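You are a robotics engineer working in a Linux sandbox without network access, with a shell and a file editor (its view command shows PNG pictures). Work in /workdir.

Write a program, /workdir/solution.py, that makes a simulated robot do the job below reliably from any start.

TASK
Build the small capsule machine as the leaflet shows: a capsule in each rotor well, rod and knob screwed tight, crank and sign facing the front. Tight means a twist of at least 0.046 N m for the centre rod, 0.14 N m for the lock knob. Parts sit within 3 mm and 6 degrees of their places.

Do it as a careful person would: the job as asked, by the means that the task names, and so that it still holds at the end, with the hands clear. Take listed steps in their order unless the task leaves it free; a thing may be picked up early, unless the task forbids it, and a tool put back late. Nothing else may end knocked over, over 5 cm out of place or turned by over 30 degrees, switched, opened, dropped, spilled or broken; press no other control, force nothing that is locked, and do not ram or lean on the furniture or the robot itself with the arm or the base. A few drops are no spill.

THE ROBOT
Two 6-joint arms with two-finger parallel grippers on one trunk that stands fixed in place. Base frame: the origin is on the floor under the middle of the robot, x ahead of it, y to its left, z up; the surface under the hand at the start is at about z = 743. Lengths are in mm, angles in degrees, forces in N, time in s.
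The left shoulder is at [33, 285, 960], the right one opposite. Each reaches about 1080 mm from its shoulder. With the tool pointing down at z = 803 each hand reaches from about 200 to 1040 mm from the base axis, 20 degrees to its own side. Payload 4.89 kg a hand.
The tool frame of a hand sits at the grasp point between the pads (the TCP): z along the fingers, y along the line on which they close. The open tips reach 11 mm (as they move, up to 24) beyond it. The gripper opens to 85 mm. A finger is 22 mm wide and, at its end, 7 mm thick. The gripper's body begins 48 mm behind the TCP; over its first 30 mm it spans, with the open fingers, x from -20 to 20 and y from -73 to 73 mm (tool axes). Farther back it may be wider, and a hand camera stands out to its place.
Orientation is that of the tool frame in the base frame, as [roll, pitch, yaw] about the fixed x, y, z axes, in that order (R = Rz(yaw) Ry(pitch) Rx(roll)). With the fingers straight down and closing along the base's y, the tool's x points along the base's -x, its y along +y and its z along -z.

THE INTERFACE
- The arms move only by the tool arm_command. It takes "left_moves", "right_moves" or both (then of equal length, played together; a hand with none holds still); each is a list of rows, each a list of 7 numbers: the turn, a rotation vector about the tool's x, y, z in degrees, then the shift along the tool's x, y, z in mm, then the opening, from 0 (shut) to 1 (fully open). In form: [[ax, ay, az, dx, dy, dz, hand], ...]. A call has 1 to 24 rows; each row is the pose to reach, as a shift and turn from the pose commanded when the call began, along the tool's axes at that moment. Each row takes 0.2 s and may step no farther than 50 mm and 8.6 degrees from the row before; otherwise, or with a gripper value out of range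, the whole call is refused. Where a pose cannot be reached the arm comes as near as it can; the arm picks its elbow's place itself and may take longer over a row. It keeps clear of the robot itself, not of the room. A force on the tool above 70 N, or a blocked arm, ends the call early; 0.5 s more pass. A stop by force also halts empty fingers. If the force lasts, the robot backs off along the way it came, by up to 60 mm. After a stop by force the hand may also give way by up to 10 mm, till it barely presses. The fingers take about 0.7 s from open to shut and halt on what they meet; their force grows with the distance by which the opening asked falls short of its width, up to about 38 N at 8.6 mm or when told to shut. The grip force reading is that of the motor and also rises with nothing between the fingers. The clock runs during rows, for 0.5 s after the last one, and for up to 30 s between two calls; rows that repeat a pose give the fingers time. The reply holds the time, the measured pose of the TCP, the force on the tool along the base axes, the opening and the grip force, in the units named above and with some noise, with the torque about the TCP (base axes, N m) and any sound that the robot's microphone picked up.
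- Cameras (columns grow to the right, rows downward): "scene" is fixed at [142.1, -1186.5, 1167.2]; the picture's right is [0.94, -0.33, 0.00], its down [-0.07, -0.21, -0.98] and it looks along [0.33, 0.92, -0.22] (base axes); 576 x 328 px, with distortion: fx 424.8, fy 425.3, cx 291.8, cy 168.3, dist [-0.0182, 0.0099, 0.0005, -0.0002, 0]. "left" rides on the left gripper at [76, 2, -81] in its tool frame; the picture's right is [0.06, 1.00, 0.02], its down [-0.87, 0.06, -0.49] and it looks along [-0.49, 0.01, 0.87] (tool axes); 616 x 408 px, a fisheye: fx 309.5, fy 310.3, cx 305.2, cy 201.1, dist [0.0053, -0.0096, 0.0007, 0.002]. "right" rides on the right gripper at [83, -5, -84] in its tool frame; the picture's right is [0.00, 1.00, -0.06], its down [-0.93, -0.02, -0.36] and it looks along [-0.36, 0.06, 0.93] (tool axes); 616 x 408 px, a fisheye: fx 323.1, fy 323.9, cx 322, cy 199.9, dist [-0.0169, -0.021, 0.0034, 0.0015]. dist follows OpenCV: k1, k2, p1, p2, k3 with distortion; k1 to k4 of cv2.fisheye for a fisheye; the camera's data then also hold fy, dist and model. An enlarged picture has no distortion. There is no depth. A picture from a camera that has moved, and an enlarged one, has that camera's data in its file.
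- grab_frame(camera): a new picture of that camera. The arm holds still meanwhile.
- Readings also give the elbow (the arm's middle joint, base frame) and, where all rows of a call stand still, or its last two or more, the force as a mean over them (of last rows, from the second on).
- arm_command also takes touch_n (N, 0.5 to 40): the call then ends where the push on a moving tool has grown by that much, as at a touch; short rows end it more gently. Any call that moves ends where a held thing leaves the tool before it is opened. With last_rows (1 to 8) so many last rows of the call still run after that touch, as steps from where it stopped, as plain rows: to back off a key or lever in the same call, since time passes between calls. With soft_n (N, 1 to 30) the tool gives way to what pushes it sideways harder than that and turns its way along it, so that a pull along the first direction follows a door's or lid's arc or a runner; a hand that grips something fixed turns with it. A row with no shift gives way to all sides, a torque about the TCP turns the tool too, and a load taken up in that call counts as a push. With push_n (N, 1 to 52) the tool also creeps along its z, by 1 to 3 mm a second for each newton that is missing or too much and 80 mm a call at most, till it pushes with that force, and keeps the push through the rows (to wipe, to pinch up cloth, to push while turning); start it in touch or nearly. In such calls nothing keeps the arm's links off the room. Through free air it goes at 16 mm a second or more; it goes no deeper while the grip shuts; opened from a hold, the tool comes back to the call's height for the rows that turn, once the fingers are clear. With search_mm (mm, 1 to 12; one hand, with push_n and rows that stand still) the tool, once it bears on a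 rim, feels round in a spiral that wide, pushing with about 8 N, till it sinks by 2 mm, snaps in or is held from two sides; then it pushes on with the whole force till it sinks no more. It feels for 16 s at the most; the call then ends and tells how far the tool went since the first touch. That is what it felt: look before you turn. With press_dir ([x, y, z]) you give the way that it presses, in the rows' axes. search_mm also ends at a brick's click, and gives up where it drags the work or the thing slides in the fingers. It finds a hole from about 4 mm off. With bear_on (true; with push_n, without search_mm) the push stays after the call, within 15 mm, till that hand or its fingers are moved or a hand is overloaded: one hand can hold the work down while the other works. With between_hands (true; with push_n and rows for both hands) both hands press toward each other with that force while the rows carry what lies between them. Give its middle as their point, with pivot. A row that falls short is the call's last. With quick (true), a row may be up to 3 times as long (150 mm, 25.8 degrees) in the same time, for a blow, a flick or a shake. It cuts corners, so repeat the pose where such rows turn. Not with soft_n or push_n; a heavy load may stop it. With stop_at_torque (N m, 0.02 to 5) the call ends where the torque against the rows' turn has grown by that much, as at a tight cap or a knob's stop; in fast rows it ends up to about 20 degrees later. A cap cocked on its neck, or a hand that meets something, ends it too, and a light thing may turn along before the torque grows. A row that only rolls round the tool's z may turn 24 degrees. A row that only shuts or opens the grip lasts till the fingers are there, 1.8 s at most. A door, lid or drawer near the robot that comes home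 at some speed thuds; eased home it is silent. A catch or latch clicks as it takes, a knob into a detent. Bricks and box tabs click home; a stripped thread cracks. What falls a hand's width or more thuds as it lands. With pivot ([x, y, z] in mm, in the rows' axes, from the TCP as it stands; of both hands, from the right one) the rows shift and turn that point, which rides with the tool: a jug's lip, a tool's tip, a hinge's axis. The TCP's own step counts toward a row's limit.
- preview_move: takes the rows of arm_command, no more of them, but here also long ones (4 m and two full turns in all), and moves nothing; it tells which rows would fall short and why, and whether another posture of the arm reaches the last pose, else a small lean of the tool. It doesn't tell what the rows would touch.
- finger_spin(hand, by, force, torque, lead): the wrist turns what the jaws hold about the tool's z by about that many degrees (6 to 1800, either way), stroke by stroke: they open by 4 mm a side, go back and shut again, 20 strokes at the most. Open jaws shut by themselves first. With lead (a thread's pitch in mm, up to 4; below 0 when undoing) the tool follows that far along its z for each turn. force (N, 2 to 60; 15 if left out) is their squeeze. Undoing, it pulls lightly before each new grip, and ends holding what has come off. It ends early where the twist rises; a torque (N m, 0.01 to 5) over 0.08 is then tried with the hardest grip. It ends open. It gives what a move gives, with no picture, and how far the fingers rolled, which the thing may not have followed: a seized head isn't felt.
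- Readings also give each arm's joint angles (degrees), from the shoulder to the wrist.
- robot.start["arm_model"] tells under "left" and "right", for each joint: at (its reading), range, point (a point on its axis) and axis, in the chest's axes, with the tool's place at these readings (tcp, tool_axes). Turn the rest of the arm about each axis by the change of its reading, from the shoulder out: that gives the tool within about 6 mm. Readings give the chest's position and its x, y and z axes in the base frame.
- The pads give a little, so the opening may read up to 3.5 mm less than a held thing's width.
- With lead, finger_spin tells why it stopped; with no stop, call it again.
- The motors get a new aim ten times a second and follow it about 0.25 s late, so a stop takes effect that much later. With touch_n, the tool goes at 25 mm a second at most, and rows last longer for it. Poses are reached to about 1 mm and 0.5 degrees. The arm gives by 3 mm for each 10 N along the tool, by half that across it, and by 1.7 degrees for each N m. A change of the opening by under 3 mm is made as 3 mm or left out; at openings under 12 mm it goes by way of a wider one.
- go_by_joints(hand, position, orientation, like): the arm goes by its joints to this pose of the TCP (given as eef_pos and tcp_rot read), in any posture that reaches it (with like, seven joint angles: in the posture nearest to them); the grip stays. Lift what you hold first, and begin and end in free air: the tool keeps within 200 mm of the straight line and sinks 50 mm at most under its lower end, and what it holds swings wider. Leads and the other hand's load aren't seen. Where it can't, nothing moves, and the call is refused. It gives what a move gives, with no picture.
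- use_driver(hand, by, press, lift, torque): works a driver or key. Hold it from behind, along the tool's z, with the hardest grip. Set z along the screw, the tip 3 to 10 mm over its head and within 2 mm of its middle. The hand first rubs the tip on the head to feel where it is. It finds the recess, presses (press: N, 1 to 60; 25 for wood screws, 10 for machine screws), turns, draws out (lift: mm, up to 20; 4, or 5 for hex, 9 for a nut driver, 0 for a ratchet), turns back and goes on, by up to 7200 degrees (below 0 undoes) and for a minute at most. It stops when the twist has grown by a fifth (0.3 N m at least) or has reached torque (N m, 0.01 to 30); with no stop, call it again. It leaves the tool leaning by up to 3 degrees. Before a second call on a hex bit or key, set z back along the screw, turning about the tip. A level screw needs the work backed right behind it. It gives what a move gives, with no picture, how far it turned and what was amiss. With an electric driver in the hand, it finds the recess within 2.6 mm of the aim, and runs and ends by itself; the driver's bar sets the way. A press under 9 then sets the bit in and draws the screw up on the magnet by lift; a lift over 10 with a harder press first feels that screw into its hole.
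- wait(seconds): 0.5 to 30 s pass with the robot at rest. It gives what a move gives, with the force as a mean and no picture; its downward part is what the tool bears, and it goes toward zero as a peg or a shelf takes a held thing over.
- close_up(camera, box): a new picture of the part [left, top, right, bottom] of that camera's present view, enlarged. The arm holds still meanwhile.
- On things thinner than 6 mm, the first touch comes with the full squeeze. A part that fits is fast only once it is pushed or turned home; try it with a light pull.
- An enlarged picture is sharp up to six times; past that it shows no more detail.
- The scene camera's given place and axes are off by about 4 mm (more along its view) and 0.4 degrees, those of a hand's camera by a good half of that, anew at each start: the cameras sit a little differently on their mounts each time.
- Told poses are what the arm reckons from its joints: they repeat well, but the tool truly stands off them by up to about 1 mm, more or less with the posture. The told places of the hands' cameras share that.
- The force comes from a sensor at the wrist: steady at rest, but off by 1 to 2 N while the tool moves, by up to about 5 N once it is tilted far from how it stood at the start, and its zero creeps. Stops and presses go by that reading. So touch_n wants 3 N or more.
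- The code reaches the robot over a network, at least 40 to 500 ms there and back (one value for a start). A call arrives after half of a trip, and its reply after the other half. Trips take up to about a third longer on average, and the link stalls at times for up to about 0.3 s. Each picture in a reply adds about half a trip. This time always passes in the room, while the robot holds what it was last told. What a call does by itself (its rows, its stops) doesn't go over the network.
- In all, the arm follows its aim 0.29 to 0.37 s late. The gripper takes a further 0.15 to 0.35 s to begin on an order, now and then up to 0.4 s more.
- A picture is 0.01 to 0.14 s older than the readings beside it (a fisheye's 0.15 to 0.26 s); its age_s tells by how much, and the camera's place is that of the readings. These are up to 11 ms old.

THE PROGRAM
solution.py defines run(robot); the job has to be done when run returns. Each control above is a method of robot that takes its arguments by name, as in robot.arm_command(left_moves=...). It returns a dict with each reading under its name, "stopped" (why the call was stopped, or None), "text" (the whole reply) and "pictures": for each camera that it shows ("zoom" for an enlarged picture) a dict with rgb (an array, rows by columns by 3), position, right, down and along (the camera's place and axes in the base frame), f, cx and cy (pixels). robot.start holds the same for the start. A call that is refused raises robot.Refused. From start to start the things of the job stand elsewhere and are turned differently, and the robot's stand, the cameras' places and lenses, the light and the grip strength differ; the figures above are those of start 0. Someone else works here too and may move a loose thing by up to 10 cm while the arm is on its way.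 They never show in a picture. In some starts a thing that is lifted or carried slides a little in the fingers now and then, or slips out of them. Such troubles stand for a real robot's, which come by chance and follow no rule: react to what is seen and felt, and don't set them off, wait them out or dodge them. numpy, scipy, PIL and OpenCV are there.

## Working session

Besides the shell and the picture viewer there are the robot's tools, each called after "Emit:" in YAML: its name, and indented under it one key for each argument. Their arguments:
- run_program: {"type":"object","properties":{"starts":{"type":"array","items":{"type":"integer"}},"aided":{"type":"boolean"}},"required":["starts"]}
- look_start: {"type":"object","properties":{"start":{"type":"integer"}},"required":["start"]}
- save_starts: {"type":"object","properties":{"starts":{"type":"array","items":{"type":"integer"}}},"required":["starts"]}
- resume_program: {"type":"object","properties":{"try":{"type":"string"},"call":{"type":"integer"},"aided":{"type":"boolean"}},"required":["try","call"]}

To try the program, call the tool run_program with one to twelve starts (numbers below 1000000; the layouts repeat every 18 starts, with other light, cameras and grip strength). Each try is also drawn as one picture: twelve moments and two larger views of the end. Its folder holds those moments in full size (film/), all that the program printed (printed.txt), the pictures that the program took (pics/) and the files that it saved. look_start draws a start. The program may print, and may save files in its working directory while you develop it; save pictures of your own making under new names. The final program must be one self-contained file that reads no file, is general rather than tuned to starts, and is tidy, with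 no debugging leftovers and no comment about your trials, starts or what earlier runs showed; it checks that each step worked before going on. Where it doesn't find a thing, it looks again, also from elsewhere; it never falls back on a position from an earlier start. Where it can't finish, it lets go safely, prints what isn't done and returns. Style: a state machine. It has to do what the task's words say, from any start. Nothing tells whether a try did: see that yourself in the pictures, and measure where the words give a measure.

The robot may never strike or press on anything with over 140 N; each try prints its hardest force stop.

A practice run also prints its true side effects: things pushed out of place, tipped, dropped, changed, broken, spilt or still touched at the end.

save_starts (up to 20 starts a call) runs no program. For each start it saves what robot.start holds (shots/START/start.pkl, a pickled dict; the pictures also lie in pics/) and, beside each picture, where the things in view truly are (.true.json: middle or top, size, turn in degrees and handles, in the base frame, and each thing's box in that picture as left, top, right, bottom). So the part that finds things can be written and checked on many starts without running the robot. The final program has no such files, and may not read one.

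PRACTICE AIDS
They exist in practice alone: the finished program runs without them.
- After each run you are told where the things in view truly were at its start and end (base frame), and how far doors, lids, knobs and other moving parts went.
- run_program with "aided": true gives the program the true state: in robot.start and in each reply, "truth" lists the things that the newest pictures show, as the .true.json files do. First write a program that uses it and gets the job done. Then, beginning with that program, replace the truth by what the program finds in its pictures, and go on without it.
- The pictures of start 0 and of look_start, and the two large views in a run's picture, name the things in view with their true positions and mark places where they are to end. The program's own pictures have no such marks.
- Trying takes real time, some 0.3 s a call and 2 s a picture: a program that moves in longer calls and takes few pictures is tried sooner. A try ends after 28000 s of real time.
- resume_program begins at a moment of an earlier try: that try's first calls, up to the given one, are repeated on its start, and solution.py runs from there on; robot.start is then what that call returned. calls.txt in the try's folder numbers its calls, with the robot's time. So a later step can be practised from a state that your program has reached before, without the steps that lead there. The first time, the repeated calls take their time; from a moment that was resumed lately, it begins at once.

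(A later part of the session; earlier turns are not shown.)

```bash
cd /workdir; cat src/a_*.py src/b_*.py
```

```text
import collections
import contextlib
import copy
import enum
import functools
import itertools
from dataclasses import dataclass, field, replace

import cv2
import numpy as np
from scipy.spatial import KDTree
from scipy.spatial.transform import Rotation

HANDS = ("left", "right")
X, Y, Z = np.eye(3)


# ---------------------------------------------------------------- poses (4 x 4, mm, degrees)

def pose(position=(0, 0, 0), axes=None):
    result = np.eye(4)
    result[:3, 3] = position
    if axes is not None:
        result[:3, :3] = axes
    return result


def shift(x=0.0, y=0.0, z=0.0):
    return pose((x, y, z))


def turn(axis, angle):
    return pose(axes=cv2.Rodrigues(np.radians(angle) * np.asarray(axis, float))[0])


def twist(six):
    """The pose of a shift (first three numbers) and a rotation vector (last three)."""
    return pose(six[:3]) @ turn(six[3:6], 1.0)


def rotation_vector(frame):
    return Rotation.from_matrix(frame[:3, :3]).as_rotvec(degrees=True)


def inverse(frame):
    axes = frame[:3, :3].T
    return pose(-axes @ frame[:3, 3], axes)


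def carry(frame, points):
    return np.asarray(points, float) @ frame[:3, :3].T + frame[:3, 3]


def length(vectors):
    return np.linalg.norm(vectors, axis=-1)


def unit(vectors):
    return vectors / np.maximum(length(vectors), 1e-9)[..., None]


def heading(vector):
    return float(np.degrees(np.arctan2(vector[1], vector[0])))


def wrap(angle):
    return (angle + 180.0) % 360.0 - 180.0


def apart(a, b):
    """The distance and the angle between two poses."""
    step = inverse(a) @ b
    return float(length(step[:3, 3])), float(length(rotation_vector(step)))


def blend(a, b, share):
    step = inverse(a) @ b
    return a @ twist(share * np.r_[step[:3, 3], rotation_vector(step)])


# ---------------------------------------------------------------- solids

EDGE_STEP = 2.0


def line_samples(a, b):
    count = max(2, int(length(b - a) / EDGE_STEP + 0.37))
    share = (np.arange(count)[:, None] + 0.75) / (count + 0.5)
    return a + share * (b - a), np.tile(unit(b - a), (count, 1))


def ring(count, first=X, second=Y):
    angles = np.linspace(0, 2 * np.pi, count, endpoint=False)
    return np.outer(np.cos(angles), first) + np.outer(np.sin(angles), second)


def slab_span(origin, direction, low, high):
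    direction = np.where(np.abs(direction) < 1e-9, 1e-9, direction)
    a, b = (low - origin) / direction, (high - origin) / direction
    return np.minimum(a, b), np.maximum(a, b)


def round_span(origin, direction, radius):
    a = np.maximum((direction ** 2).sum(-1), 1e-12)
    b = (origin * direction).sum(-1)
    gap = b * b - a * ((origin ** 2).sum(-1) - radius ** 2)
    root = np.sqrt(np.maximum(gap, 0))
    return np.where(gap > 0, (-b - root) / a, np.inf), np.where(gap > 0, (-b + root) / a, -np.inf)


class Solid:
    """A convex solid with convex holes. Its creases are rows of point, tangent and a face normal."""

    holes = ()

    def minus(self, *holes):
        self.holes = holes
        return self

    def creases(self):
        return np.zeros((0, 9))

    def outline(self, eye):
        return np.zeros((0, 6))


class Block(Solid):
    def __init__(self, xs, ys, zs):
        spans = [sorted(s) if np.ndim(s) else (-s / 2, s / 2) for s in (xs, ys, zs)]
        self.low, self.high = np.array(spans, float).T

    def distance(self, points):
        out = np.maximum(self.low - points, points - self.high)
        return length(np.maximum(out, 0)) + np.minimum(out.max(-1), 0)

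    def span(self, origin, direction, grow):
        near, far = slab_span(origin, direction, self.low - grow, self.high + grow)
        return near.max(-1), far.min(-1)

    def skin(self, step):
        ticks = [np.linspace(a, b, 2 + int((b - a) / step)) for a, b in zip(self.low, self.high)]
        points = np.stack(np.meshgrid(*ticks), -1).reshape(-1, 3)
        return points[self.distance(points) > -0.01]

    def creases(self):
        rows = []
        for axis, u, v in itertools.product(range(3), (self.low, self.high), (self.low, self.high)):
            i, j = (axis + 1) % 3, (axis + 2) % 3
            a, b = self.low.copy(), self.high.copy()
            a[i] = b[i] = u[i]
            a[j] = b[j] = v[j]
            points, tangents = line_samples(a, b)
            rows.append(np.c_[points, tangents, np.tile(np.eye(3)[i], (len(points), 1))])
        return np.vstack(rows)


class Disc(Solid):
    def __init__(self, diameter, ends, at=(0, 0, 0), axis=2):
        self.radius, self.ends = diameter / 2, sorted(ends)
        self.at, self.axis = np.array(at, float), np.eye(3)[axis]
        self.across = 1 - self.axis
        self.low = self.at + self.axis * self.ends[0] - self.across * self.radius
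        self.high = self.at + self.axis * self.ends[1] + self.across * self.radius

    def distance(self, points):
        along = points @ self.axis
        out = np.stack([length((points - self.at) * self.across) - self.radius,
                        np.maximum(self.ends[0] - along, along - self.ends[1])], -1)
        return length(np.maximum(out, 0)) + np.minimum(out.max(-1), 0)

    def span(self, origin, direction, grow):
        a = round_span((origin - self.at) * self.across, direction * self.across, self.radius + grow)
        b = slab_span(origin @ self.axis, direction @ self.axis, self.ends[0] - grow, self.ends[1] + grow)
        return np.maximum(a[0], b[0]), np.minimum(a[1], b[1])

    def spokes(self, count):
        return ring(int(count), np.roll(self.axis, 1), np.roll(self.axis, 2))

    def skin(self, step):
        rings = [(self.radius, h) for h in np.linspace(*self.ends, 2 + int(np.ptp(self.ends) / step))]
        rings += itertools.product(np.arange(step / 2, self.radius, step), self.ends)
        return np.vstack([self.at + self.axis * h + r * self.spokes(4 + 6 * r / step) for r, h in rings])

    def creases(self):
        out = self.spokes(max(24, 2 * np.pi * self.radius / EDGE_STEP))
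        return np.vstack([np.c_[self.at + self.axis * end + self.radius * out, np.cross(self.axis, out), out]
                          for end in self.ends])

    def outline(self, eye):
        toward = (eye - self.at) * self.across
        ratio = self.radius / max(length(toward), 1e-6)
        if ratio > 0.9 or self.ends[1] - self.ends[0] < 5:
            return np.zeros((0, 6))
        side = np.cross(self.axis, unit(toward)) * np.sqrt(1 - ratio ** 2)
        feet = [self.at + self.radius * (unit(toward) * ratio + sign * side) for sign in (-1, 1)]
        return np.vstack([np.hstack(line_samples(*(foot + self.axis * end for end in self.ends))) for foot in feet])


class Ball(Solid):
    def __init__(self, diameter, at):
        self.radius, self.at = diameter / 2, np.array(at, float)
        self.low, self.high = self.at - self.radius, self.at + self.radius

    def distance(self, points):
        return length(points - self.at) - self.radius

    def span(self, origin, direction, grow):
        return round_span(origin - self.at, direction, self.radius + grow)

    def skin(self, step):
        return self.at + self.radius * unit(Block(*[1.5 * self.radius] * 3).skin(step))

    def outline(self, eye):
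        toward, ratio = unit(eye - self.at), min(0.9, self.radius / length(eye - self.at))
        side = unit(np.cross(toward, (1.0, 0.3, 0.01)))
        out = ring(48, side, np.cross(toward, side))
        return np.c_[self.at + self.radius * (toward * ratio + out * np.sqrt(1 - ratio ** 2)), np.cross(toward, out)]


class Shape:
    """A union of solids; it tells which of its edges a camera sees."""

    def __init__(self, *solids, clear=False):
        self.solids, self.clear = solids, clear
        self.low = np.min([s.low for s in solids], 0)
        self.high = np.max([s.high for s in solids], 0)
        self.middle = (self.low + self.high) / 2
        self.radius = length(self.high - self.low) / 2

    def skin(self):
        step = 6.0 if self.radius < 200 else 15.0
        points = np.vstack([piece.skin(step) for s in self.solids for piece in (s, *s.holes)])
        near = [self.distance(points + offset) < 0 for offset in itertools.product((-0.3, 0.3), repeat=3)]
        return points[np.any(near, 0) & ~np.all(near, 0)]

    def creases(self):
        rows = np.vstack([piece.creases() for s in self.solids for piece in (s, *s.holes)])
        points, first, second = rows[:, :3], rows[:, 6:], np.cross(rows[:, 3:6], rows[:, 6:])
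        filled = sum(self.distance(points + a * first + b * second) < 0 for a in (-0.2, 0.2) for b in (-0.2, 0.2))
        return rows[filled % 2 == 1, :6]

    def distance(self, points):
        return np.min([np.max([s.distance(points)] + [-h.distance(points) for h in s.holes], 0)
                       for s in self.solids], 0)

    def hides(self, points, eye):
        direction, reach = unit(eye - points), length(eye - points)
        hidden = np.zeros(len(points), bool)
        for solid in () if self.clear else self.solids:
            near, far = solid.span(points, direction, -0.1)
            near, far = np.maximum(near, 0), np.minimum(far, reach)
            met = far > near
            for hole in solid.holes if met.any() else ():
                a, b = hole.span(points, direction, 0.1)
                met &= (a > near) | (b < far)
            hidden |= met
        return hidden

    def all_edges(self, eye):
        return np.vstack([self.creases] + [s.outline(eye) for s in self.solids])

    def edges(self, eye):
        rows = self.all_edges(eye)
        return rows[~self.hides(rows[:, :3], eye)]


@dataclass(eq=False)
class Body:
    """A shape at a pose and a size in the base frame."""

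    shape: Shape
    pose: np.ndarray
    scale: float = 1.0
    name: str = ""

    def moved(self, new_pose):
        return replace(self, pose=new_pose)

    def world(self, points):
        return carry(self.pose, np.asarray(points) * self.scale)

    def local(self, points):
        return carry(inverse(self.pose), points) / self.scale

    @property
    def middle(self):
        return self.world(self.shape.middle)

    @property
    def radius(self):
        return self.shape.radius * self.scale

    @property
    def skin(self):
        return self.world(self.shape.skin)

    def distance(self, points, limit=60.0):
        """The least distance to any of the points, up to the limit."""
        points = self.local(points)
        points = points[((points > self.shape.low - limit) & (points < self.shape.high + limit)).all(1)]
        return min(limit, self.shape.distance(points).min() * self.scale) if len(points) else limit

    def hides(self, points, eye):
        return self.shape.hides(self.local(points), self.local(eye))


# ---------------------------------------------------------------- the kit
# Sizes are nominal: the kit's common scale is measured. In every part's frame z is up and -y is the front.

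@dataclass(frozen=True, eq=False)
class Grasp:
    """The pose of the finger tips in a part's frame, the width between the pads and a cost."""

    tips: np.ndarray
    width: float
    cost: float

    def hold(self, scale):
        """The part's pose in the tool frame."""
        tips = pose(self.tips[:3, 3] * scale, self.tips[:3, :3])
        return shift(z=tip_reach(self.width * scale)) @ inverse(tips)


def pinches(centre, closing, width, depth, leans=(0,), turns=(0,), tilt=0, cost=0.0):
    """Grasps from above on a part that is tilted about its x, leaning about the closing line, repeated round its z."""
    grasps = []
    for lean, sign, angle in itertools.product(leans, (1, -1), turns):
        along, across = -(turn(closing, lean) @ turn(X, -tilt))[:3, 2], sign * closing
        tips = pose(np.array(centre) + along * depth, np.c_[np.cross(across, along), across, along])
        grasps.append(Grasp(turn(Z, angle) @ tips, width, cost + abs(lean) / 10))
    return grasps


ROUND = range(0, 180, 30)
SQUARE = (0, 90, 180, 270)
DECK = 85.0
WELLS = 31.0 * ring(4)


def bored(diameter, ends, bore):
    return Disc(diameter, ends).minus(Disc(bore, ends))


SHAPES = {
    "housing": Shape(
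        Block(116, 116, (DECK, 91)).minus(Block(107.1, 107.1, (DECK, 91))),
        Block(115, 115, (3, DECK)).minus(Block(58.4, (-57.5, -6), (6, 33))),
        Block(14, 14, (DECK, 101.2)), Disc(5.8, (101.2, 112)), Block(66, (-65.6, -57.5), (33, 36)),
        *[Block((28.8 * side, 33 * side), (-65.6, -57.5), (36, 78.5)) for side in (-1, 1)],
        *[Block((23 * side, 28.8 * side), (-65.6, -62.8), (36, 78.5)) for side in (-1, 1)]),
    "plate": Shape(Block(56, (-4, 0), (1.5, 52)), Disc(36, (-8, -4), (0, 0, 30), axis=1),
                   Block(32, (-21.5, -8), (26, 34))),
    "scoop": Shape(Block(56, 68, (0, 24)).minus(Block(50, 62, (3, 24)))),
    "rotor": Shape(Disc(98, (0, 12)).minus(Block(14.6, 14.6, (0, 12)), *[Disc(29.8, (0, 12), at) for at in WELLS]),
                   Disc(26, (12, 30)).minus(Block(14.6, 14.6, (12, 30)))),
    "rod": Shape(Disc(12, (0, 80.7)), Disc(6, (80.7, 92.7))),
    "capsule": Shape(Ball(28, (0, 0, 14))),
    "guard": Shape(bored(47.7, (0, 4), 13), bored(21.9, (4, 20), 13)),
    "hopper": Shape(Block(106.1, 106.1, (0, 85.2)).minus(Block(100.1, 100.1, (0, 85.2))), clear=True),
    "cover": Shape(Block(112.2, 112.2, (6, 10)).minus(Disc(13, (6, 10))), bored(26, (10, 22), 13),
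                   Block(99, 99, (0, 6)).minus(Block(93, 93, (0, 6))),
                   Block(68.2, (36.5, 47.5), (10, 20)).minus(Block(60.8, (40.1, 43.9), (10, 20)))),
    "knob": Shape(Disc(29, (0, 18.5))),
    "sign": Shape(Block(60, 3.1, (0, 50))),
    "sign holder": Shape(Block(170, 60, (0, 16)).minus(Block((9, 71), 4.5, (4, 16)), Block((-71, -9), 4.5, (4, 16)))),
    "capsule holder": Shape(Block(205, 50, (0, 16))),
    "leaflet": Shape(Block(430, 4, (0, 305))),
}


@dataclass(frozen=True)
class Colour:
    """A range of hues and strengths of View.tint."""

    hue: float
    leeway: float
    least: float
    most: float


TEAL, WHITE, PRINTED = Colour(178, 25, 35, 200), Colour(0, 180, 0, 14), Colour(0, 180, 35, 200)
COLOURS = {"housing": TEAL, "cover": TEAL, "knob": WHITE, "scoop": Colour(-52, 25, 55, 200),
           "rotor": Colour(-84, 14, 50, 200), "guard": Colour(68, 25, 30, 200), "capsule": Colour(-130, 35, 15, 70)}

# The turns at which a part has much the same outline, and the coloured patches that tell them apart.
LOOK_ALIKE = {"housing": SQUARE, "cover": SQUARE, "plate": SQUARE, "scoop": (0, 90), "sign": SQUARE,
              "rod": (0, 180)}
PATCHES = {"housing": [(Block((24 * side, 32 * side), (-66, -65.8), (38, 77)), WHITE) for side in (-1, 1)]
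           + [(Block((29.5 * side, 32.5 * side), (-65, -59), (78.6, 78.8)), WHITE) for side in (-1, 1)],
           "cover": [(Block(62, (37.5, 46.5), (20.1, 20.3)), WHITE)],
           "sign": [(Block(46, (-1.9, -1.7), (20, 44)), PRINTED), (Block(46, (1.7, 1.9), (20, 44)), WHITE)]}

# How parts lie on the table (tilts about their x), which may lie upside down, and their places in their holders.
TILTS = {"plate": (53, 90, 134, -90), "rod": (90, 0), "sign": (90, -90), "hopper": (0, 90), "knob": (0, 90),
         "guard": (0, 129)}
TWO_SIDED = ("scoop", "rotor", "guard", "cover", "knob")
HOLDERS = {"capsule": ("capsule holder", [(way * x, 0, 8) for x in (44, 6, -32, -70) for way in (1, -1)]),
           "rod": ("capsule holder", [(-82, 0, 4), (82, 0, 4)]), "sign": ("sign holder", [(-42, 0, 4), (42, 0, 4)])}

ASLANT = (-20, 20)
GRASPS = {
    "housing": pinches((0, 0, 95), X, 14, 6, turns=(0, 90)),
    "plate": [*pinches((0, -4, 43), Y, 8, 6), *pinches((0, -2, 44), X, 56, 7, (0, -15, -30, -53, -75), cost=2),
              *pinches((0, -2, 13), X, 56, 6, (0, -22, -44), tilt=90, cost=6),
              *pinches((0, -17, 30), X, 32, 7, tilt=-90, cost=6)],
    "scoop": [*pinches((0, -25, 16), X, 56, 6, (20, 30), (0, 180)), *pinches((0, 0, 16), X, 56, 8, cost=4),
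              *pinches((0, 0, 16), Y, 68, 8, (0, *ASLANT), cost=4),
              *pinches((0, 16, 6), X, 56, 5, (0, *ASLANT), (0, 180), tilt=180)],
    "rotor": [*pinches((0, 0, 23), X, 26, 8, turns=ROUND), *pinches((0, 0, 24), X, 26, 6, ASLANT, ROUND),
              *pinches((45, 0, 5), X, 8.5, 4, turns=SQUARE, tilt=180)],
    "rod": [*pinches((0, 0, 64), X, 12, 12, turns=ROUND), *pinches((0, 0, 18), X, 12, 5.5, tilt=90),
            *pinches((0, 0, 18), X, 12, 2, ASLANT, tilt=90)],
    "capsule": [*pinches((0, 0, 14), X, 28, 4.5, turns=range(0, 180, 15)),
                *pinches((0, 0, 14), X, 28, 4.5, (*ASLANT, -40, 40), ROUND)],
    "guard": [*pinches((0, 0, 15), X, 22, 6, turns=ROUND), *pinches((0, 0, 15), X, 22, 5, ASLANT, ROUND),
              *pinches((0, 0, 2), X, 47.7, 5, turns=ROUND, tilt=180),
              *pinches((0, 0, 2), X, 47.7, 5, (0, *ASLANT), tilt=129)],
    "hopper": pinches((0, 51.55, 73), Y, 3, 13, (0, *ASLANT, -40, 40), SQUARE),
    "cover": [*pinches((0, 0, 17), X, 26, 5, turns=ROUND), *pinches((0, 0, 19), X, 26, 3.5, ASLANT, ROUND),
              *pinches((0, 48, 3), Y, 3, 1.9, turns=SQUARE, tilt=180)],
    "knob": [*pinches((0, 0, 11), X, 29, 7, turns=ROUND), *pinches((0, 0, 12), X, 29, 6, ASLANT, ROUND),
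             *pinches((0, 0, 4), X, 29, 4, turns=ROUND, tilt=180),
             *pinches((0, 0, 2), X, 29, 6, (0, *ASLANT), tilt=90)],
    "sign": [*pinches((0, 0, 42), Y, 3, 9, (0, *ASLANT)),
             *[grasp for tilt in (90, -90) for grasp in pinches((0, 0, 14), X, 60, 1.9, tilt=tilt)
               + pinches((0, 0, 25), Z, 50, 1.9, tilt=tilt, cost=2)]],
}


@dataclass(frozen=True)
class Step:
    """One part of the leaflet: its seat on the part under it, and its way there (offsets from the seat)."""

    part: str
    base: str
    seats: tuple
    turns: tuple
    way: tuple
    spare: float = 0.0  # how far short of the way's end the fingers may let go
    torque: float = 0.0  # the least twist that counts as tight, N m


ANY_TURN = tuple(range(0, 360, 15))
STEPS = (
    Step("plate", "housing", ((0, -58.3, 36),), (0,), ((0, -1.5, 65), (0, -1.5, 47), (0, 0, 44), (0, 0, 20)), spare=8),
    Step("scoop", "housing", ((0, -41.2, 6),), (0, 180), ((0, -86, 5), (0, -56, 1.3), (0, -8, 1.3)), spare=10),
    Step("rotor", "housing", ((0, 0, DECK),), SQUARE, ((0, 0, 38), (0, 0, 22), (0, 0, 0))),
    Step("rod", "housing", ((0, 0, 103),), ANY_TURN, ((0, 0, 22), (0, 0, 15), (0, 0, 5)), torque=0.046),
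    *[Step("capsule", "rotor", tuple(WELLS), ANY_TURN, ((0, 0, 40), (0, 0, 20), (0, 0, 4)), spare=4)] * 4,
    Step("guard", "housing", ((0, 0, 115),), ANY_TURN, ((0, 0, 92), (0, 0, 85), (0, 0, 3)), spare=6),
    Step("hopper", "housing", ((0, 0, DECK),), SQUARE, ((0, 0, 125), (0, 0, 16), (0, 0, 9), (0, 0, 0))),
    Step("cover", "hopper", ((0, 0, 79.2),), (0,), ((0, 0, 42), (0, 0, 30), (0, 0, 0))),
    Step("knob", "housing", ((0, 0, 186.5),), ANY_TURN, ((0, 0, 21), (0, 0, 14), (0, 0, 5)), torque=0.14),
    Step("sign", "cover", ((0, 42, 10),), (0,), ((0, 0, 22), (0, 0, 13), (0, 0, 0))),
)
```

```bash
cd /workdir; cat src/c_*.py src/d_*.py
```

```text
# ---------------------------------------------------------------- the arms

FULL_WIDTH = 85.0
ROLL_LIMIT = 166.0
POINTING_DOWN = turn(Y, 180)


def tip_reach(width):
    """How far the finger tips stand beyond the TCP at an opening."""
    return min(23.8, np.sqrt(57.0 ** 2 - (width / 2 - 5) ** 2) - 32.0)


@functools.lru_cache(maxsize=None)
def hand_shape(width, lens):
    """The gripper with its camera and brackets, in the tool frame."""
    half, tip, (x, y, z) = width / 2, tip_reach(width), lens
    solids = [Block(40, 140, (-95, -48)), Disc(76, (-200, -95)), Block((-58, -30), 40, (-120, -82)),
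              Block((x - 14, x + 25), (y - 20, y + 20), (z - 35, z - 1)), Block((36, x), 16, (-125, z - 12))]
    for side in (-1, 1):
        for across, inner, outer, back, front in ((22, half, half + 8, 38, 0), (16, half + 8, half + 14, 38, 5),
                                                  (36, half, half + 34, 58, 38),
                                                  (38, min(half, 9), half / 2 + 54, 76, 58)):
            solids.append(Block(across, (side * inner, side * outer), (tip - back, tip - front)))
    return Shape(*solids)


def beads(a, b, radius):
    count = 2 + int(length(b - a) / 35)
    return np.c_[np.linspace(a, b, count), np.full(count, radius)]


class Hand:
    """One arm: its readings, the pose it was last sent to, its reach and the room it takes up."""

    def __init__(self, name, start, picture):
        self.name, self.other = name, None
        self.load, self.hold, self.least_width = None, np.eye(4), 0.0
        self.read(start)
        self.rest()
        self.opening = self.width
        self.lens = Lens(picture)
        self.told_mount = inverse(self.pose) @ camera_pose(picture)
        self.mount_error = np.eye(4)

        model, chest = start["arm_model"][name], pose(start["chest position"], np.array(start["chest axes"]).T)
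        points, axes = carry(chest, model["point"]), np.array(model["axis"]) @ chest[:3, :3].T
        tool = chest @ pose(model["tcp"], np.array(model["tool_axes"]).T)
        self.base = points[0]
        self.hand_length = (tool[:3, 3] - points[5]) @ tool[:3, 2]
        wrist = tool[:3, 3] - self.hand_length * tool[:3, 2]
        self.offset = (wrist - self.base) @ axes[1]
        self.upper, self.fore, self.neck = (length(np.cross(b - a, axes[1])) for a, b in
                                            ((points[1], points[3]), (points[3], points[4]), (points[4], wrist)))

    def read(self, reply):
        axes = Rotation.from_euler("xyz", reply[self.name + "_tcp_rot"], degrees=True).as_matrix()
        self.pose = pose(reply[self.name + "_eef_pos"], axes)
        self.width = float(np.clip(reply[self.name + "_gripper_width"], 0, FULL_WIDTH))
        self.force = np.array(reply[self.name + "_ft_force"])
        self.torque = np.array(reply[self.name + "_ft_torque"])
        if self.load is not None:
            self.load.pose = self.pose @ self.hold

    def take(self, load, hold):
        self.load, self.hold, self.least_width = load, hold, max(1.0, self.width - 3.5)

    def rest(self):
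        """The robot has chosen the commanded pose itself: it is about where the tool stands."""
        self.aim, self.arrivals = self.pose, 1

    def arrive(self, goal):
        """The joints stop a little off their aim, now this way and now that: the mean tells the aim."""
        self.arrivals = 1 if apart(goal, self.pose)[0] > 1.5 else min(self.arrivals + 1, 6)
        self.aim = blend(goal, self.pose, 1 / self.arrivals) if length(self.force) < 8 else goal

    @property
    def mount(self):
        return self.told_mount @ self.mount_error

    def body(self, tool=None, width=None):
        shape = hand_shape(round(self.width if width is None else width), tuple(np.round(self.told_mount[:3, 3])))
        return Body(shape, self.pose if tool is None else tool)

    def wrist_axes(self, tool):
        """The wrist's centre, the normal of the arm's plane and the way from the forearm's end to the wrist."""
        wrist = tool[:3, 3] - self.hand_length * tool[:3, 2]
        out = wrist - self.base
        angle = np.arctan2(out[1], out[0]) - np.arcsin(np.clip(self.offset / length(out[:2]), -1, 1))
        normal = np.array([-np.sin(angle), np.cos(angle), 0.0])
        return wrist, normal, unit(np.cross(tool[:3, 2], normal))

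    def roll(self, tool):
        """The last joint's angle: zero with the camera under the forearm."""
        back = -self.wrist_axes(tool)[2]
        return -heading((back @ tool[:3, 0], back @ tool[:3, 1]))

    def rolled(self, tool, roll):
        return tool @ turn(Z, roll - self.roll(tool))

    def stretch(self, tool):
        wrist, _, neck = self.wrist_axes(tool)
        return length(wrist - self.neck * neck - self.base) / (self.upper + self.fore)

    def reaches(self, tool, reserve=0.0):
        wrist, normal, _ = self.wrist_axes(tool)
        return (0.27 < self.stretch(tool) < 0.985 - 0.001 * reserve and length((wrist - self.base)[:2]) > 240
                and abs(tool[:3, 2] @ normal) < 0.9 and abs(self.roll(tool)) < ROLL_LIMIT - reserve)

    def links(self, tool=None):
        """Balls (x, y, z, radius) that cover the upper arm, the forearm and the wrist."""
        tool = self.pose if tool is None else tool
        wrist, normal, neck = self.wrist_axes(tool)
        knuckle, side = wrist - self.neck * neck, self.offset * normal
        end = knuckle - side
        span, along = length(end - self.base), unit(end - self.base)
        reach = (span ** 2 + self.upper ** 2 - self.fore ** 2) / (2 * span)
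        elbow = self.base + along * reach + np.cross(along, normal) * np.sqrt(max(self.upper ** 2 - reach ** 2, 0))
        return (beads(self.base + side, elbow + side, 68), beads(elbow, end, 52),
                np.vstack([beads(end - 0.1 * side, knuckle, 50), beads(knuckle - 15 * neck, wrist, 48),
                           beads(wrist - 20 * tool[:3, 2], wrist + 50 * tool[:3, 2], 46)]))

    def looking(self, target, distance, azimuth, dip):
        """The tool pose at which the camera looks at the target along an azimuth, dipping below the level."""
        slant = np.degrees(np.arctan2(-self.mount[0, 2], self.mount[2, 2]))
        tool = turn(Z, azimuth) @ turn(Y, dip + slant - 90) @ POINTING_DOWN
        camera = tool @ self.mount
        return pose(target - distance * camera[:3, 2] - camera[:3, 3]) @ tool

    def path(self, start, goal, step=45.0, turn_step=8.0):
        """Poses along a straight line, rolling the way round that the last joint allows."""
        tilt = np.cross(start[:3, 2], goal[:3, 2])
        angle = np.degrees(np.arctan2(length(tilt), start[:3, 2] @ goal[:3, 2]))
        rolls = self.roll(start), self.roll(goal)
        count = 1
        while True:
            poses = [self.rolled(pose(start[:3, 3] + share * (goal[:3, 3] - start[:3, 3]),
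                                      (turn(unit(tilt), share * angle) @ start)[:3, :3]),
                                 rolls[0] + share * (rolls[1] - rolls[0]))
                     for share in np.arange(1, count + 1) / count]
            worst = np.max([apart(a, b) for a, b in zip([start] + poses, poses)] / np.array([step, turn_step]))
            worst = max(worst, abs(rolls[1] - rolls[0]) / count / 90)
            if worst <= 1 or count > 200:
                return poses
            count = int(np.ceil(count * worst))


class Trouble(Exception):
    """A step cannot go on as planned."""


class Rig:
    """The robot's controls, in terms of poses in the base frame."""

    def __init__(self, robot):
        self.robot = robot
        self.hands = [Hand(name, robot.start, robot.start["pictures"][name]) for name in HANDS]
        self.hands[1].other, self.hands[0].other = self.hands

    def call(self, control, **arguments):
        try:
            reply = getattr(self.robot, control)(**arguments)
        except self.robot.Refused as refusal:
            raise Trouble(f"{control} was refused: {refusal}") from refusal
        for hand in self.hands:
            if hand.name + "_eef_pos" in reply:
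                hand.read(reply)
        return reply

    def follow(self, hand, poses, **options):
        """Play the poses as rows; the result is why the robot stopped early, or None."""
        for first in range(0, len(poses), 24):
            steps = [inverse(hand.aim) @ goal for goal in poses[first:first + 24]]
            rows = [[*map(float, (*rotation_vector(s), *s[:3, 3], hand.opening / FULL_WIDTH))] for s in steps]
            reply = self.call("arm_command", **{hand.name + "_moves": rows}, **options)
            if hand.load is not None and hand.width < hand.least_width:
                lost, hand.load = hand.load, None
                hand.rest()
                raise Trouble(f"the {lost.name} slipped out of the fingers")
            if reply["stopped"] or "push_n" in options:
                hand.rest()
                return reply["stopped"]
            hand.aim = hand.aim @ steps[-1]
        hand.arrive(poses[-1])
        return None

    def slide(self, hand, *goals, step=40.0, settle=2, **options):
        starts = (hand.aim, *goals)
        poses = [p for a, b in zip(starts, goals) for p in hand.path(a, b, step)]
        return self.follow(hand, poses + [goals[-1]] * settle, **options)

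    def feel(self, hand, *goals, step=4.0, force=4.0):
        """Move slowly, and stop at a touch."""
        return self.slide(hand, *goals, step=step, settle=1, touch_n=force)

    def set_jaws(self, hand, width):
        hand.opening = float(np.clip(width, 0, FULL_WIDTH))
        self.follow(hand, [hand.aim])

    def frame(self, hand):
        picture = self.call("grab_frame", camera=hand.name)["pictures"][hand.name]
        return View(picture, hand, self.hands)

    def close_up(self, hand, centre, radius):
        """An enlarged picture of a ball of space."""
        whole = hand.lens
        local = carry(inverse(hand.pose @ hand.mount), centre)
        half = float(np.clip(whole.f[0] * np.arctan2(radius, length(local)), whole.size[0] / 12, 200))
        u, v = np.clip(whole.pixels(local), half, whole.size - half)
        box = [int(u - half), int(v - half), int(u + half), int(v + half)]
        return View(self.call("close_up", camera=hand.name, box=box)["pictures"]["zoom"], hand, self.hands)


# ---------------------------------------------------------------- pictures

def camera_pose(picture):
    axes = np.array([picture["right"], picture["down"], picture["along"]], float).T
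    return pose(picture["position"], Rotation.from_matrix(axes).as_matrix())


class Lens:
    def __init__(self, picture):
        self.f = np.array([picture["f"], picture.get("fy", picture["f"])])
        self.centre = np.array([picture["cx"], picture["cy"]])
        self.size = np.array(picture["rgb"].shape[1::-1])
        self.fisheye = picture["dist"] if picture.get("model") == "fisheye" else None

    def pixels(self, local):
        if self.fisheye is None:
            return self.centre + self.f * local[..., :2] / np.maximum(local[..., 2:], 1.0)
        off = np.maximum(np.hypot(local[..., 0], local[..., 1]), 1e-9)
        angle = np.arctan2(off, local[..., 2])
        bent = angle * np.polyval([*self.fisheye[::-1], 1.0], angle ** 2)
        return self.centre + self.f * local[..., :2] * (bent / off)[..., None]


EDGE_BINS = 12


def slope_products(image):
    du, dv = (cv2.Scharr(image, cv2.CV_32F, *order, scale=1 / 32) for order in ((1, 0), (0, 1)))
    return [cv2.transform(product, np.ones((1, 3))) for product in (du * du, dv * dv, du * dv)]


class View:
    """A picture from a hand's camera, with the grippers as they stood."""

    def __init__(self, picture, hand, hands):
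        self.rgb, self.lens, self.hand = picture["rgb"], Lens(picture), hand
        self.pose = camera_pose(picture) @ hand.mount_error
        fingers = Shape(hand.body().shape.solids[0], *hand.body().shape.solids[5:])
        self.screens = [Body(fingers, hand.pose)] + [h.body() for h in hands if h is not hand]
        self.edge_maps = {}

    @property
    def eye(self):
        return self.pose[:3, 3]

    def pixels(self, points):
        return self.lens.pixels(carry(inverse(self.pose), points))

    def grain(self, point):
        """Millimetres to a pixel at a point."""
        return length(point - self.eye) / self.lens.f[0]

    def shows(self, points, screens=()):
        pixels = self.pixels(points)
        shown = ((pixels > 3) & (pixels < self.lens.size - 4)).all(-1)
        if self.lens.fisheye is not None:
            shown &= length(pixels - self.lens.centre) < 0.48 * self.lens.size[0]
        rays = unit(points - self.eye)
        for screen in dict.fromkeys((*self.screens, *screens)):
            if (length(np.cross(rays[shown], screen.middle - self.eye)) < screen.radius).any():
                shown[shown] = ~screen.hides(points[shown], self.eye)
        return shown

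    def edges(self, body, screens=()):
        """The body's edge points that show, with their tangents, in the body's frame."""
        rows = body.shape.edges(body.local(self.eye))
        return rows[self.shows(body.world(rows[:, :3]), [s for s in screens if s is not body])]

    def normals(self, points, tangents):
        along = self.pixels(points + 0.1 * tangents) - self.pixels(points)
        return unit(np.c_[-along[:, 1], along[:, 0]])

    def clear(self):
        """One at the pixels that lie in the lens's circle and show no gripper, zero elsewhere."""
        mask = np.zeros(self.rgb.shape[:2], np.float32)
        cv2.circle(mask, tuple(map(int, self.lens.centre)), int(0.49 * self.lens.size[0]), 1, -1)
        for screen in self.screens:
            for solid in screen.shape.solids:
                cv2.fillConvexPoly(mask, cv2.convexHull(np.int32(self.pixels(screen.world(solid.skin(20))))), 0)
        return cv2.erode(mask, np.ones((9, 9)), borderValue=0)

    @property
    def tones(self):
        """The picture on a scale on which an edge is about as strong in shade as in light."""
        return 100 * np.log(self.rgb.astype(np.float32) + 25)

    def smooth(self):
        return cv2.GaussianBlur(self.tones, (0, 0), 0.9)

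    def tint(self):
        """Red and blue against green at each pixel, with the colour cast taken out."""
        tint = self.smooth[..., [0, 2]] - self.smooth[..., [1]]
        bright, white = tint[::3, ::3][self.rgb[::3, ::3].min(-1) > 90], np.zeros(2)
        for _ in range(4):
            near = length(bright - white) < 11
            white = bright[near].mean(0) if near.sum() > 50 else white
        return (tint - white).astype(np.float32)

    def noise(self):
        blurred = cv2.blur(self.smooth, (1, 5))
        return max(0.3, float(np.median(length(blurred[:, 1:] - blurred[:, :-1]))))

    def nearest_edges(self, pixels, normals, reach):
        """Across each point, the offset in pixels to the likeliest edge, and how clear that edge is."""
        offsets = np.arange(-reach - 1, reach + 1.01, 0.5)
        profile = 0
        for aside in range(-2, 3):
            at = (pixels + aside * normals[:, ::-1] * (1, -1))[:, None] + offsets[:, None] * normals[:, None]
            profile = profile + cv2.remap(self.smooth, at.astype(np.float32), None, cv2.INTER_LINEAR,
                                          borderMode=cv2.BORDER_REPLICATE) / 5
        slope = length(profile[:, 2:] - profile[:, :-2]) / self.noise
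        before, here, after, offsets = slope[:, :-2], slope[:, 1:-1], slope[:, 2:], offsets[2:-2]
        merit = ((here >= before) & (here > after)) * here / (here + 10) * np.exp(-(offsets / reach) ** 2)
        best = np.arange(len(pixels)), merit.argmax(1)
        between = 0.5 * (before[best] - after[best]) / np.minimum(before[best] - 2 * here[best] + after[best], -1e-6)
        clarity = np.clip((here[best] - 2) / 3, 0, 1) * (merit[best] > 0)
        return offsets[best[1]] + 0.5 * np.clip(between, -0.5, 0.5), clarity

    def edge_map(self, shrink, spread):
        """For each direction, how well each pixel of the shrunken picture suits an edge across it, in percent."""
        if (shrink, spread) not in self.edge_maps:
            small = cv2.resize(self.tones, None, fx=1 / shrink, fy=1 / shrink, interpolation=cv2.INTER_AREA)
            uu, vv, uv = slope_products(cv2.GaussianBlur(small, (0, 0), 0.6))
            direction, power = 0.5 * np.arctan2(2 * uv, uu - vv), uu + vv
            strength = power / (power + max(6.0, 5 * np.median(power)))
            maps = [strength * np.cos(direction - np.float32(np.pi * i / EDGE_BINS)) ** 12 for i in range(EDGE_BINS)]
            if spread:
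                patch = cv2.getStructuringElement(cv2.MORPH_ELLIPSE, (2 * spread + 1,) * 2)
                maps = [cv2.dilate(m, patch) for m in maps]
            maps = np.array([cv2.GaussianBlur(m, (0, 0), 0.7 + 0.3 * spread) for m in maps])
            self.edge_maps[shrink, spread] = np.rint(100 * (maps - 0.6 * maps.mean(0))).astype(np.int8)
        return self.edge_maps[shrink, spread]


def lookup(image, pixels, *layer):
    rows, columns = image.shape[-2:]
    u, v = np.moveaxis(np.rint(pixels).astype(int), -1, 0)
    return image[(*layer, np.clip(v, 0, rows - 1), np.clip(u, 0, columns - 1))]


def thinned(rows, count):
    return rows[np.linspace(0, len(rows) - 1, min(count, len(rows))).astype(int)]


def edge_support(views, body, offsets, tolerance, screens=()):
    """How well the pictures bear out the body's edges at each of the offsets, within a tolerance in mm."""
    total, weight = np.zeros(len(offsets)), 0.2
    for view in views:
        rows = view.edges(body, screens)
        if len(rows) < 12:
            continue
        slack = tolerance / view.grain(body.middle)
        shrink = int(np.clip(slack / 1.5, 1, 4))
        share, rows = min(1.0, len(rows) / (2 * body.radius)), thinned(rows, 90)
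        points = body.world(rows[:, :3])
        normals = view.normals(points, rows[:, 3:] @ body.pose[:3, :3].T)
        bins = np.rint(np.arctan2(normals[:, 1], normals[:, 0]) / np.pi * EDGE_BINS).astype(int) % EDGE_BINS
        pixels = (view.pixels(points + offsets[:, None]) + 0.5) / shrink - 0.5
        total += share * lookup(view.edge_map(shrink, int(np.clip(slack / shrink - 0.5, 0, 3))), pixels, bins).mean(1)
        weight += share
    return total / weight / 100


def grid(reach, step, first=X, second=Y):
    ticks = np.arange(-round(reach / step), round(reach / step) + 1) * step
    return np.array([a * first + b * second for a in ticks for b in ticks if np.hypot(a, b) <= reach + 0.1])


def about(point, rotation):
    return pose(point) @ rotation @ pose(-point)


# ---------------------------------------------------------------- fitting shapes to pictures

class Freedom:
    """A small unknown motion that some bodies and views share.

    The spread is that of three shifts, three turns and the scale; each member has a frame in which they count.
    """

    def __init__(self, frames, spread):
        self.frames, self.spread, self.value = frames, spread, np.zeros(7)

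    def stiffness(self):
        return np.maximum(np.r_[self.spread, np.zeros(7 - len(self.spread))], 1e-4) ** -2.0

    def move_to(self, value):
        step = twist(value) @ inverse(twist(self.value))
        for member, frame in self.frames.items():
            member.pose = frame @ step @ inverse(frame) @ member.pose
            if isinstance(member, Body) and len(self.spread) == 7:
                member.scale *= 1 + value[6] - self.value[6]
        self.value = value


def free(body, spread, riders=()):
    return Freedom(dict.fromkeys((body, *riders), pose(body.middle)), spread)


FINE = (2.5, 1.6, 1.0, 0.6, 0.5)


def fit(views, bodies, freedoms, screens=(), reaches=FINE):
    """Use the freedoms to lay the bodies' edges on those in the pictures; gives the share of edges found."""
    prior = np.concatenate([f.stiffness() for f in freedoms])

    def measure(view, body, rows, reach):
        points = body.world(rows[:, :3])
        pixels, normals = view.pixels(points), view.normals(points, rows[:, 3:] @ body.pose[:3, :3].T)
        grain = view.grain(body.middle)
        window = max(2.0, reach / grain)
        offsets, clarity = view.nearest_edges(pixels, normals, window)
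        gain = np.stack([((view.pixels(points + 0.01 * axis) - pixels) * normals).sum(1) / 0.01
                         for axis in (X, Y, Z)], 1)
        jacobian = np.zeros((len(points), len(freedoms), 7))
        for (i, freedom), (member, sign) in itertools.product(enumerate(freedoms), ((body, 1), (view, -1))):
            if member in freedom.frames:
                axes, lever = freedom.frames[member][:3, :3], points - freedom.frames[member][:3, 3]
                growth = (gain * (points - body.pose[:3, 3])).sum(1) * (len(freedom.spread) == 7)
                jacobian[:, i] += sign * np.c_[gain @ axes, np.radians(np.cross(lever, gain) @ axes), growth]
        error = np.hypot(0.7, 0.25 / grain)
        return np.c_[offsets / error, clarity, np.full(len(points), 0.3 * window / error),
                     jacobian.reshape(len(points), -1) / error]

    for round_, reach in enumerate(reaches):
        if round_ in (0, 2):
            shown = [(view, body, view.edges(body, (*bodies, *screens))) for view in views for body in bodies]
        table = [measure(view, body, rows, reach) for view, body, rows in shown if len(rows)]
        if not table:
            return 0.0
        table = np.vstack(table)
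        (offsets, clarity, softness), jacobian = table[:, :3].T, table[:, 3:]
        values = np.concatenate([f.value for f in freedoms])
        change = np.zeros(len(values))
        for _ in range(8):
            weights = clarity / (1 + ((offsets - jacobian @ change) / softness) ** 2) ** 2
            change = np.linalg.solve(jacobian.T @ (jacobian * weights[:, None]) + np.diag(prior),
                                     jacobian.T @ (weights * offsets) - prior * values)
        for freedom, value in zip(freedoms, (values + change).reshape(-1, 7)):
            freedom.move_to(value)
    found = (clarity > 0.3) & (np.abs(offsets - jacobian @ change) < 1.7 * softness)
    return found.sum() / max(20, len(found))


def search(views, bodies, freedom, guesses, offsets, screens=(), tolerance=1.2, tries=3):
    """Fit from the most promising guesses for a freedom, each at its best offset; gives the share found."""
    sign, trials, results = 1 if bodies[0] in freedom.frames else -1, [], []
    axes = next(iter(freedom.frames.values()))[:3, :3]
    for guess in guesses:
        freedom.move_to(np.r_[guess, np.zeros(7 - len(guess))])
        support = sum(body.radius * edge_support(views, body, offsets, tolerance, screens) for body in bodies)
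        trials.append((support.max(), freedom.value + np.r_[sign * offsets[support.argmax()] @ axes, 0, 0, 0, 0]))
    for _, value in sorted(trials, key=lambda trial: -trial[0])[:tries]:
        freedom.move_to(value)
        found = fit(views, bodies, [freedom], screens, np.geomspace(1.5 * tolerance, 0.5, 5))
        results.append((found, freedom.value))
    share, value = max(results, key=lambda result: result[0])
    freedom.move_to(value)
    return share


def turns_about(axis, angles):
    return [np.r_[0, 0, 0, angle * axis] for angle in angles]


def lock_on(view, bodies, centre, screens, reach, ranges, angles):
    """Shift and turn a view till it agrees with the bodies; gives that freedom and the share found."""
    freedom = Freedom({view: pose(centre)}, (9, 9, 9, 0.3, 0.3, 9))
    guesses = [np.r_[farther * unit(view.eye - centre), 0, 0, angle] for farther in ranges for angle in angles]
    return freedom, search([view], bodies, freedom, guesses, grid(reach, 1.0, *view.pose[:3, :2].T), screens, tries=4)
```

```bash
cd /workdir; cat src/e_*.py
```

```text
# ---------------------------------------------------------------- finding things on the table

CELL = 2.5
LAYER = 4.0
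SKY = 1e5 * Z


def likeness(view, colour):
    """How much each pixel looks like a colour."""
    strength, hue = cv2.cartToPolar(view.tint[..., 0], view.tint[..., 1], angleInDegrees=True)
    return (np.clip(3 - 2 * np.abs(wrap(hue - colour.hue)) / colour.leeway, 0, 1)
            * np.clip(1 + np.minimum(strength - colour.least, colour.most - strength) / 8, 0, 1))


class Chart:
    """Several views laid onto level planes over a part of the table."""

    def __init__(self, views, table, low, high):
        self.views, self.table, self.layers = views, table, {}
        ticks = [np.arange(a, b, CELL, dtype=np.float32) for a, b in zip(low[:2], high[:2])]
        self.cells = np.stack(np.meshgrid(*ticks, [table], indexing="ij"), -1)[:, :, 0]

    def laid(self, view, image, height):
        """The image on the plane at a height, and how much each cell of it counts."""
        knots = self.cells[::4, ::4] + height * Z
        pixels, trust = (cv2.warpAffine(np.float32(values), 4 * np.eye(2, 3), self.cells.shape[1::-1],
                                        borderMode=cv2.BORDER_REPLICATE)
                         for values in (view.pixels(knots), unit(view.eye - knots)[..., 2] ** 6))
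        return (cv2.remap(image, pixels, None, cv2.INTER_LINEAR, borderMode=cv2.BORDER_REPLICATE),
                cv2.remap(view.clear, pixels, None, cv2.INTER_NEAREST) * trust)

    def mean(self, laid):
        return sum(image * weight for image, weight in laid) / (0.05 + sum(weight for _, weight in laid))

    def layer(self, index):
        """The edges at one height, as the cosine and the sine of twice their normal's angle."""
        if index not in self.layers:
            laid = []
            for view in self.views:
                image, weight = self.laid(view, view.smooth, index * LAYER)
                yy, xx, xy = slope_products(image)
                laid.append((np.array([xx - yy, 2 * xy]) / (xx + yy + 25 + 4 * view.noise ** 2), weight))
            self.layers[index] = [cv2.GaussianBlur(half, (0, 0), 0.6) for half in self.mean(laid)]
        return self.layers[index]

    def colour(self, body):
        height, size = body.middle[2] - self.table, int(body.radius / CELL) + 1
        laid = [self.laid(view, likeness(view, COLOURS[body.name]), 1.3 * height) for view in self.views]
        return cv2.blur(self.mean(laid), (size, size))

    def peaks(self, group, allowed, count):
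        """The motions over the table that bring a group of bodies to its likeliest places."""
        centre, points, tangents = group[0].middle * (1, 1, 0) + self.table * Z, [], []
        for body in group:
            rows = body.shape.edges(body.local(SKY))
            world, along = body.world(rows[:, :3]), rows[:, 3:] @ body.pose[:3, :3].T
            hidden = [other.hides(world, SKY) for other in group] + [np.abs(along[:, 2]) > 0.95]
            hidden += [world[:, 2] > self.table + 30] * (body.name == "leaflet")
            points.append(world[~np.any(hidden, 0)] - centre)
            tangents.append(along[~np.any(hidden, 0)])
        rows = thinned(np.c_[np.vstack(points), np.vstack(tangents)], 120)
        reach = length(rows[:, :2]).max()
        pad, (height, width) = int(reach / CELL) + 2, allowed.shape
        levels = np.rint(rows[:, 2] / LAYER).astype(int)
        layers = {level: [np.pad(half, pad) for half in self.layer(level)] for level in set(levels)}
        top, top_angle = np.zeros((2, height, width), np.float32)
        for angle in np.arange(0, 360, np.degrees(1.6 * CELL / reach)):
            score, turned = np.zeros((height, width), np.float32), carry(turn(Z, angle), rows.reshape(-1, 2, 3))
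            for (point, tangent), level in zip(turned, levels):
                i, j = pad + np.rint(point[:2] / CELL).astype(int)
                normal = 2 * np.radians(heading(tangent) + 90)
                for half, factor in zip(layers[level], (np.cos(normal), np.sin(normal))):
                    cv2.scaleAdd(half[i:i + height, j:j + width], factor / len(rows), score, score)
            top_angle[score > top], top = angle, np.maximum(top, score)
        top = top * allowed * (0.15 + self.colour(group[0]) if group[0].name in COLOURS else 1)
        motions = []
        while len(motions) < count and top.max() > 0:
            cell = np.unravel_index(top.argmax(), top.shape)
            motions.append(pose(self.cells[cell]) @ turn(Z, top_angle[cell]) @ pose(-centre))
            top[length(self.cells - self.cells[cell]) < 20] = 0
        return motions


def table_borders(views, table):
    """The far and the side edges of the table, where the wood ends: rows of an outward normal and a distance."""
    chart = Chart(views, table, (330, -1200), (1400, 1200))
    steps, wood = [], []
    for view in views:
        tint, weight = chart.laid(view, view.tint, 0)
        seen = cv2.erode(weight, np.ones((7, 7)))[::2, ::2] > 0.003
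        typical = np.median(tint[(weight > 0.3) & (length(tint) > 15) & (tint[..., 0] > 0)], 0)
        share = cv2.GaussianBlur(np.clip(tint @ typical / (typical @ typical), 0, 1), (0, 0), 1)
        steps.append((-np.dstack(np.gradient(share))[::2, ::2], seen[..., None]))
        wood.append((length(tint[::2, ::2] - typical) < 0.35 * length(typical), seen))
    steps, wood, cells = chart.mean(steps), chart.mean(wood), chart.cells[::2, ::2]

    def border(angle):
        normal = turn(Z, angle)[:3, 0]
        bins = np.rint(cells @ normal / 5 + 400).astype(int).ravel()
        step = np.convolve(np.bincount(bins, (steps @ normal[:2]).ravel()), (1, 2, 2, 2, 1), "same")
        beyond = np.roll(np.cumsum(np.bincount(bins, wood.ravel())[::-1])[::-1], -3)
        score = step - beyond / 15
        return score.max(), np.r_[normal, 5 * (score.argmax() - 400)]

    outlines = [[border(angle + side) for side in (0, 90, -90)] for angle in range(-40, 41)]
    return np.array([row for _, row in max(outlines, key=lambda sides: sum(score for score, _ in sides))])


def resting(body, tilt, table):
    """The body lying on the table with a tilt about its x."""
    body = body.moved(turn(X, tilt))
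    return body.moved(shift(z=table - body.skin[:, 2].min()) @ body.pose)


def colour_share(views, patches, screens=()):
    """The share of the visible points of the patches (points, colour) that show their colour."""
    samples = [lookup(likeness(view, colour), view.pixels(points[view.shows(points, screens)]))
               for view in views for points, colour in patches]
    return float(np.concatenate([[0.3] * 3, *samples]).mean())


def merit(views, group, screens):
    """How well edges and colours bear out a group of bodies: about 0.5 where it is, under 0.2 elsewhere."""
    body, screens = group[0], [*group, *screens]
    result = max(edge_support(views, member, np.zeros((1, 3)), 1.5, screens)[0] for member in group)
    if body.name in COLOURS:
        result *= min(1.0, 0.3 + 1.5 * colour_share(views, [(thinned(body.skin, 400), COLOURS[body.name])], screens))
    patches = [(member.world(patch.skin(4)), colour) for member in group
               for patch, colour in PATCHES.get(member.name, ())]
    return result * (0.5 + 0.7 * colour_share(views, patches, screens) if patches else 1)


def settle(views, group, screens, reach, tolerance, spread=(0.5, 0, 0, 20), look_alikes=True):
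    """Copies of a resting group, fitted in each of its look-alike poses, with their merits."""
    body, rated = group[0], []
    centre = body.pose[:3, 3] if body.pose[2, 2] > 0.99 else body.middle
    nudges = turns_about(Z, np.arange(-2, 3) * np.degrees(1.5 * tolerance / body.radius))
    flips = (0, 180) if body.name in TWO_SIDED else (0,)
    motions = [about(centre, turn(Z, angle)) @ about(body.middle, turn(body.pose[:3, 0], flip))
               for angle in LOOK_ALIKE.get(body.name, (0,)) for flip in flips]
    for motion in motions if look_alikes else motions[:1]:
        copies = [member.moved(motion @ member.pose) for member in group]
        freedom = Freedom(dict.fromkeys(copies, pose(centre)), (reach, reach, *spread))
        others = [screen for screen in screens if screen not in group]
        search(views, copies, freedom, nudges, grid(reach, tolerance / 1.3), others, tolerance, tries=2)
        rated.append((merit(views, copies, others), copies[0]))
    return rated


def best(rated):
    return max(rated, key=lambda entry: entry[0], default=(0.0, None))


class Finder:
    """Finds the things on the table in a set of views."""

    def __init__(self, views, room):
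        self.views, self.room = views, room
        back, left, right = room.borders
        corners = [back[:3] * (back[3] - depth) + side[:3] * side[3] for depth in (0, 850) for side in (left, right)]
        self.chart = Chart(views, room.table, np.min(corners, 0), np.max(corners, 0))

    def free_cells(self):
        cells = self.chart.cells
        allowed = (cells @ self.room.borders[:, :3].T < self.room.borders[:, 3]).all(-1)
        for thing in self.room.things:
            if thing.name == "leaflet":
                local = thing.local(cells)
                allowed &= (np.abs(local[..., 0]) > thing.shape.high[0]) | (local[..., 1] < 0)
            else:
                local = thing.local(cells + (thing.middle[2] - self.room.table) * Z)
                allowed &= ((local < thing.shape.low) | (local > thing.shape.high)).any(-1)
        return allowed

    def rate(self, group, *settings):
        body = group[0]
        views = [view for view in self.views if view.shows(thinned(body.skin, 30), self.room.things).mean() > 0.4]
        views.sort(key=lambda view: view.grain(body.middle))
        return best(settle(views[:4], group, self.room.things, *(settings or (5.0, 2.0))))

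    def anywhere(self, group, count, *settings):
        return [self.rate([body.moved(motion @ body.pose) for body in group], *settings)
                for motion in self.chart.peaks(group, self.free_cells(), count)]

    def add(self, name, count, seats=()):
        """Add up to so many things of a kind to the room: from their holder, or else the table or their seats."""
        room, (holder, places) = self.room, HOLDERS.get(name, ("", ()))
        model = Body(SHAPES[name], np.eye(4), room.scale, name)
        wanted = len(room.named(name)) + count

        def accept(rated, least):
            if rated: log('find', name, sorted((round(m, 2), round(np.degrees(np.arccos(np.clip(b.pose[2, 2], -1, 1))))) for m, b in rated)[::-1][:count + 2])  #D
            for rating, body in sorted(rated, key=lambda entry: -entry[0]):
                known = room.named(name)
                if rating > least and len(known) < wanted and all(length(body.middle - k.middle) > 20 for k in known):
                    room.things.append(body)

        accept([self.rate([model.moved(thing.pose @ pose(np.array(place) * thing.scale))], 3.0, 2.0)
                for thing in room.named(holder) for place in places], 0.17 if name == "rod" else 0.25)
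        if len(room.named(name)) < wanted:
            accept([self.rate([model.moved(seat)], 3.0, 2.0) for seat in seats]
                   + [entry for tilt in TILTS.get(name, (0,))
                      for entry in self.anywhere([resting(model, tilt, room.table)], count + 1)], 0.25)

    def leaflet(self):
        model, rated = resting(Body(SHAPES["leaflet"], np.eye(4), 1.0, "leaflet"), -25, self.room.table), []
        for motion in self.chart.peaks([model], self.free_cells(), 12):
            body = model.moved(motion @ model.pose)
            if body.pose[0, 1] < 0:
                body.pose = about(body.pose[:3, 3], turn(Z, 180)) @ body.pose
            if colour_share(self.views, [(thinned(body.skin, 400), TEAL)]) > 0.01:
                freedom = Freedom({body: pose(body.pose[:3, 3])}, (30, 30, 3, 0, 0, 5, 0.1))
                guesses = [np.r_[np.zeros(6), growth] for growth in np.arange(-0.1, 0.07, 0.02)]
                offsets = np.outer(np.arange(-40, 41, 4), body.pose[:3, 0])
                search(self.views, [body], freedom, guesses, offsets, tolerance=6.0, tries=1)
                rated.append((merit(self.views, [body], ()), body))
        return best(rated)
```

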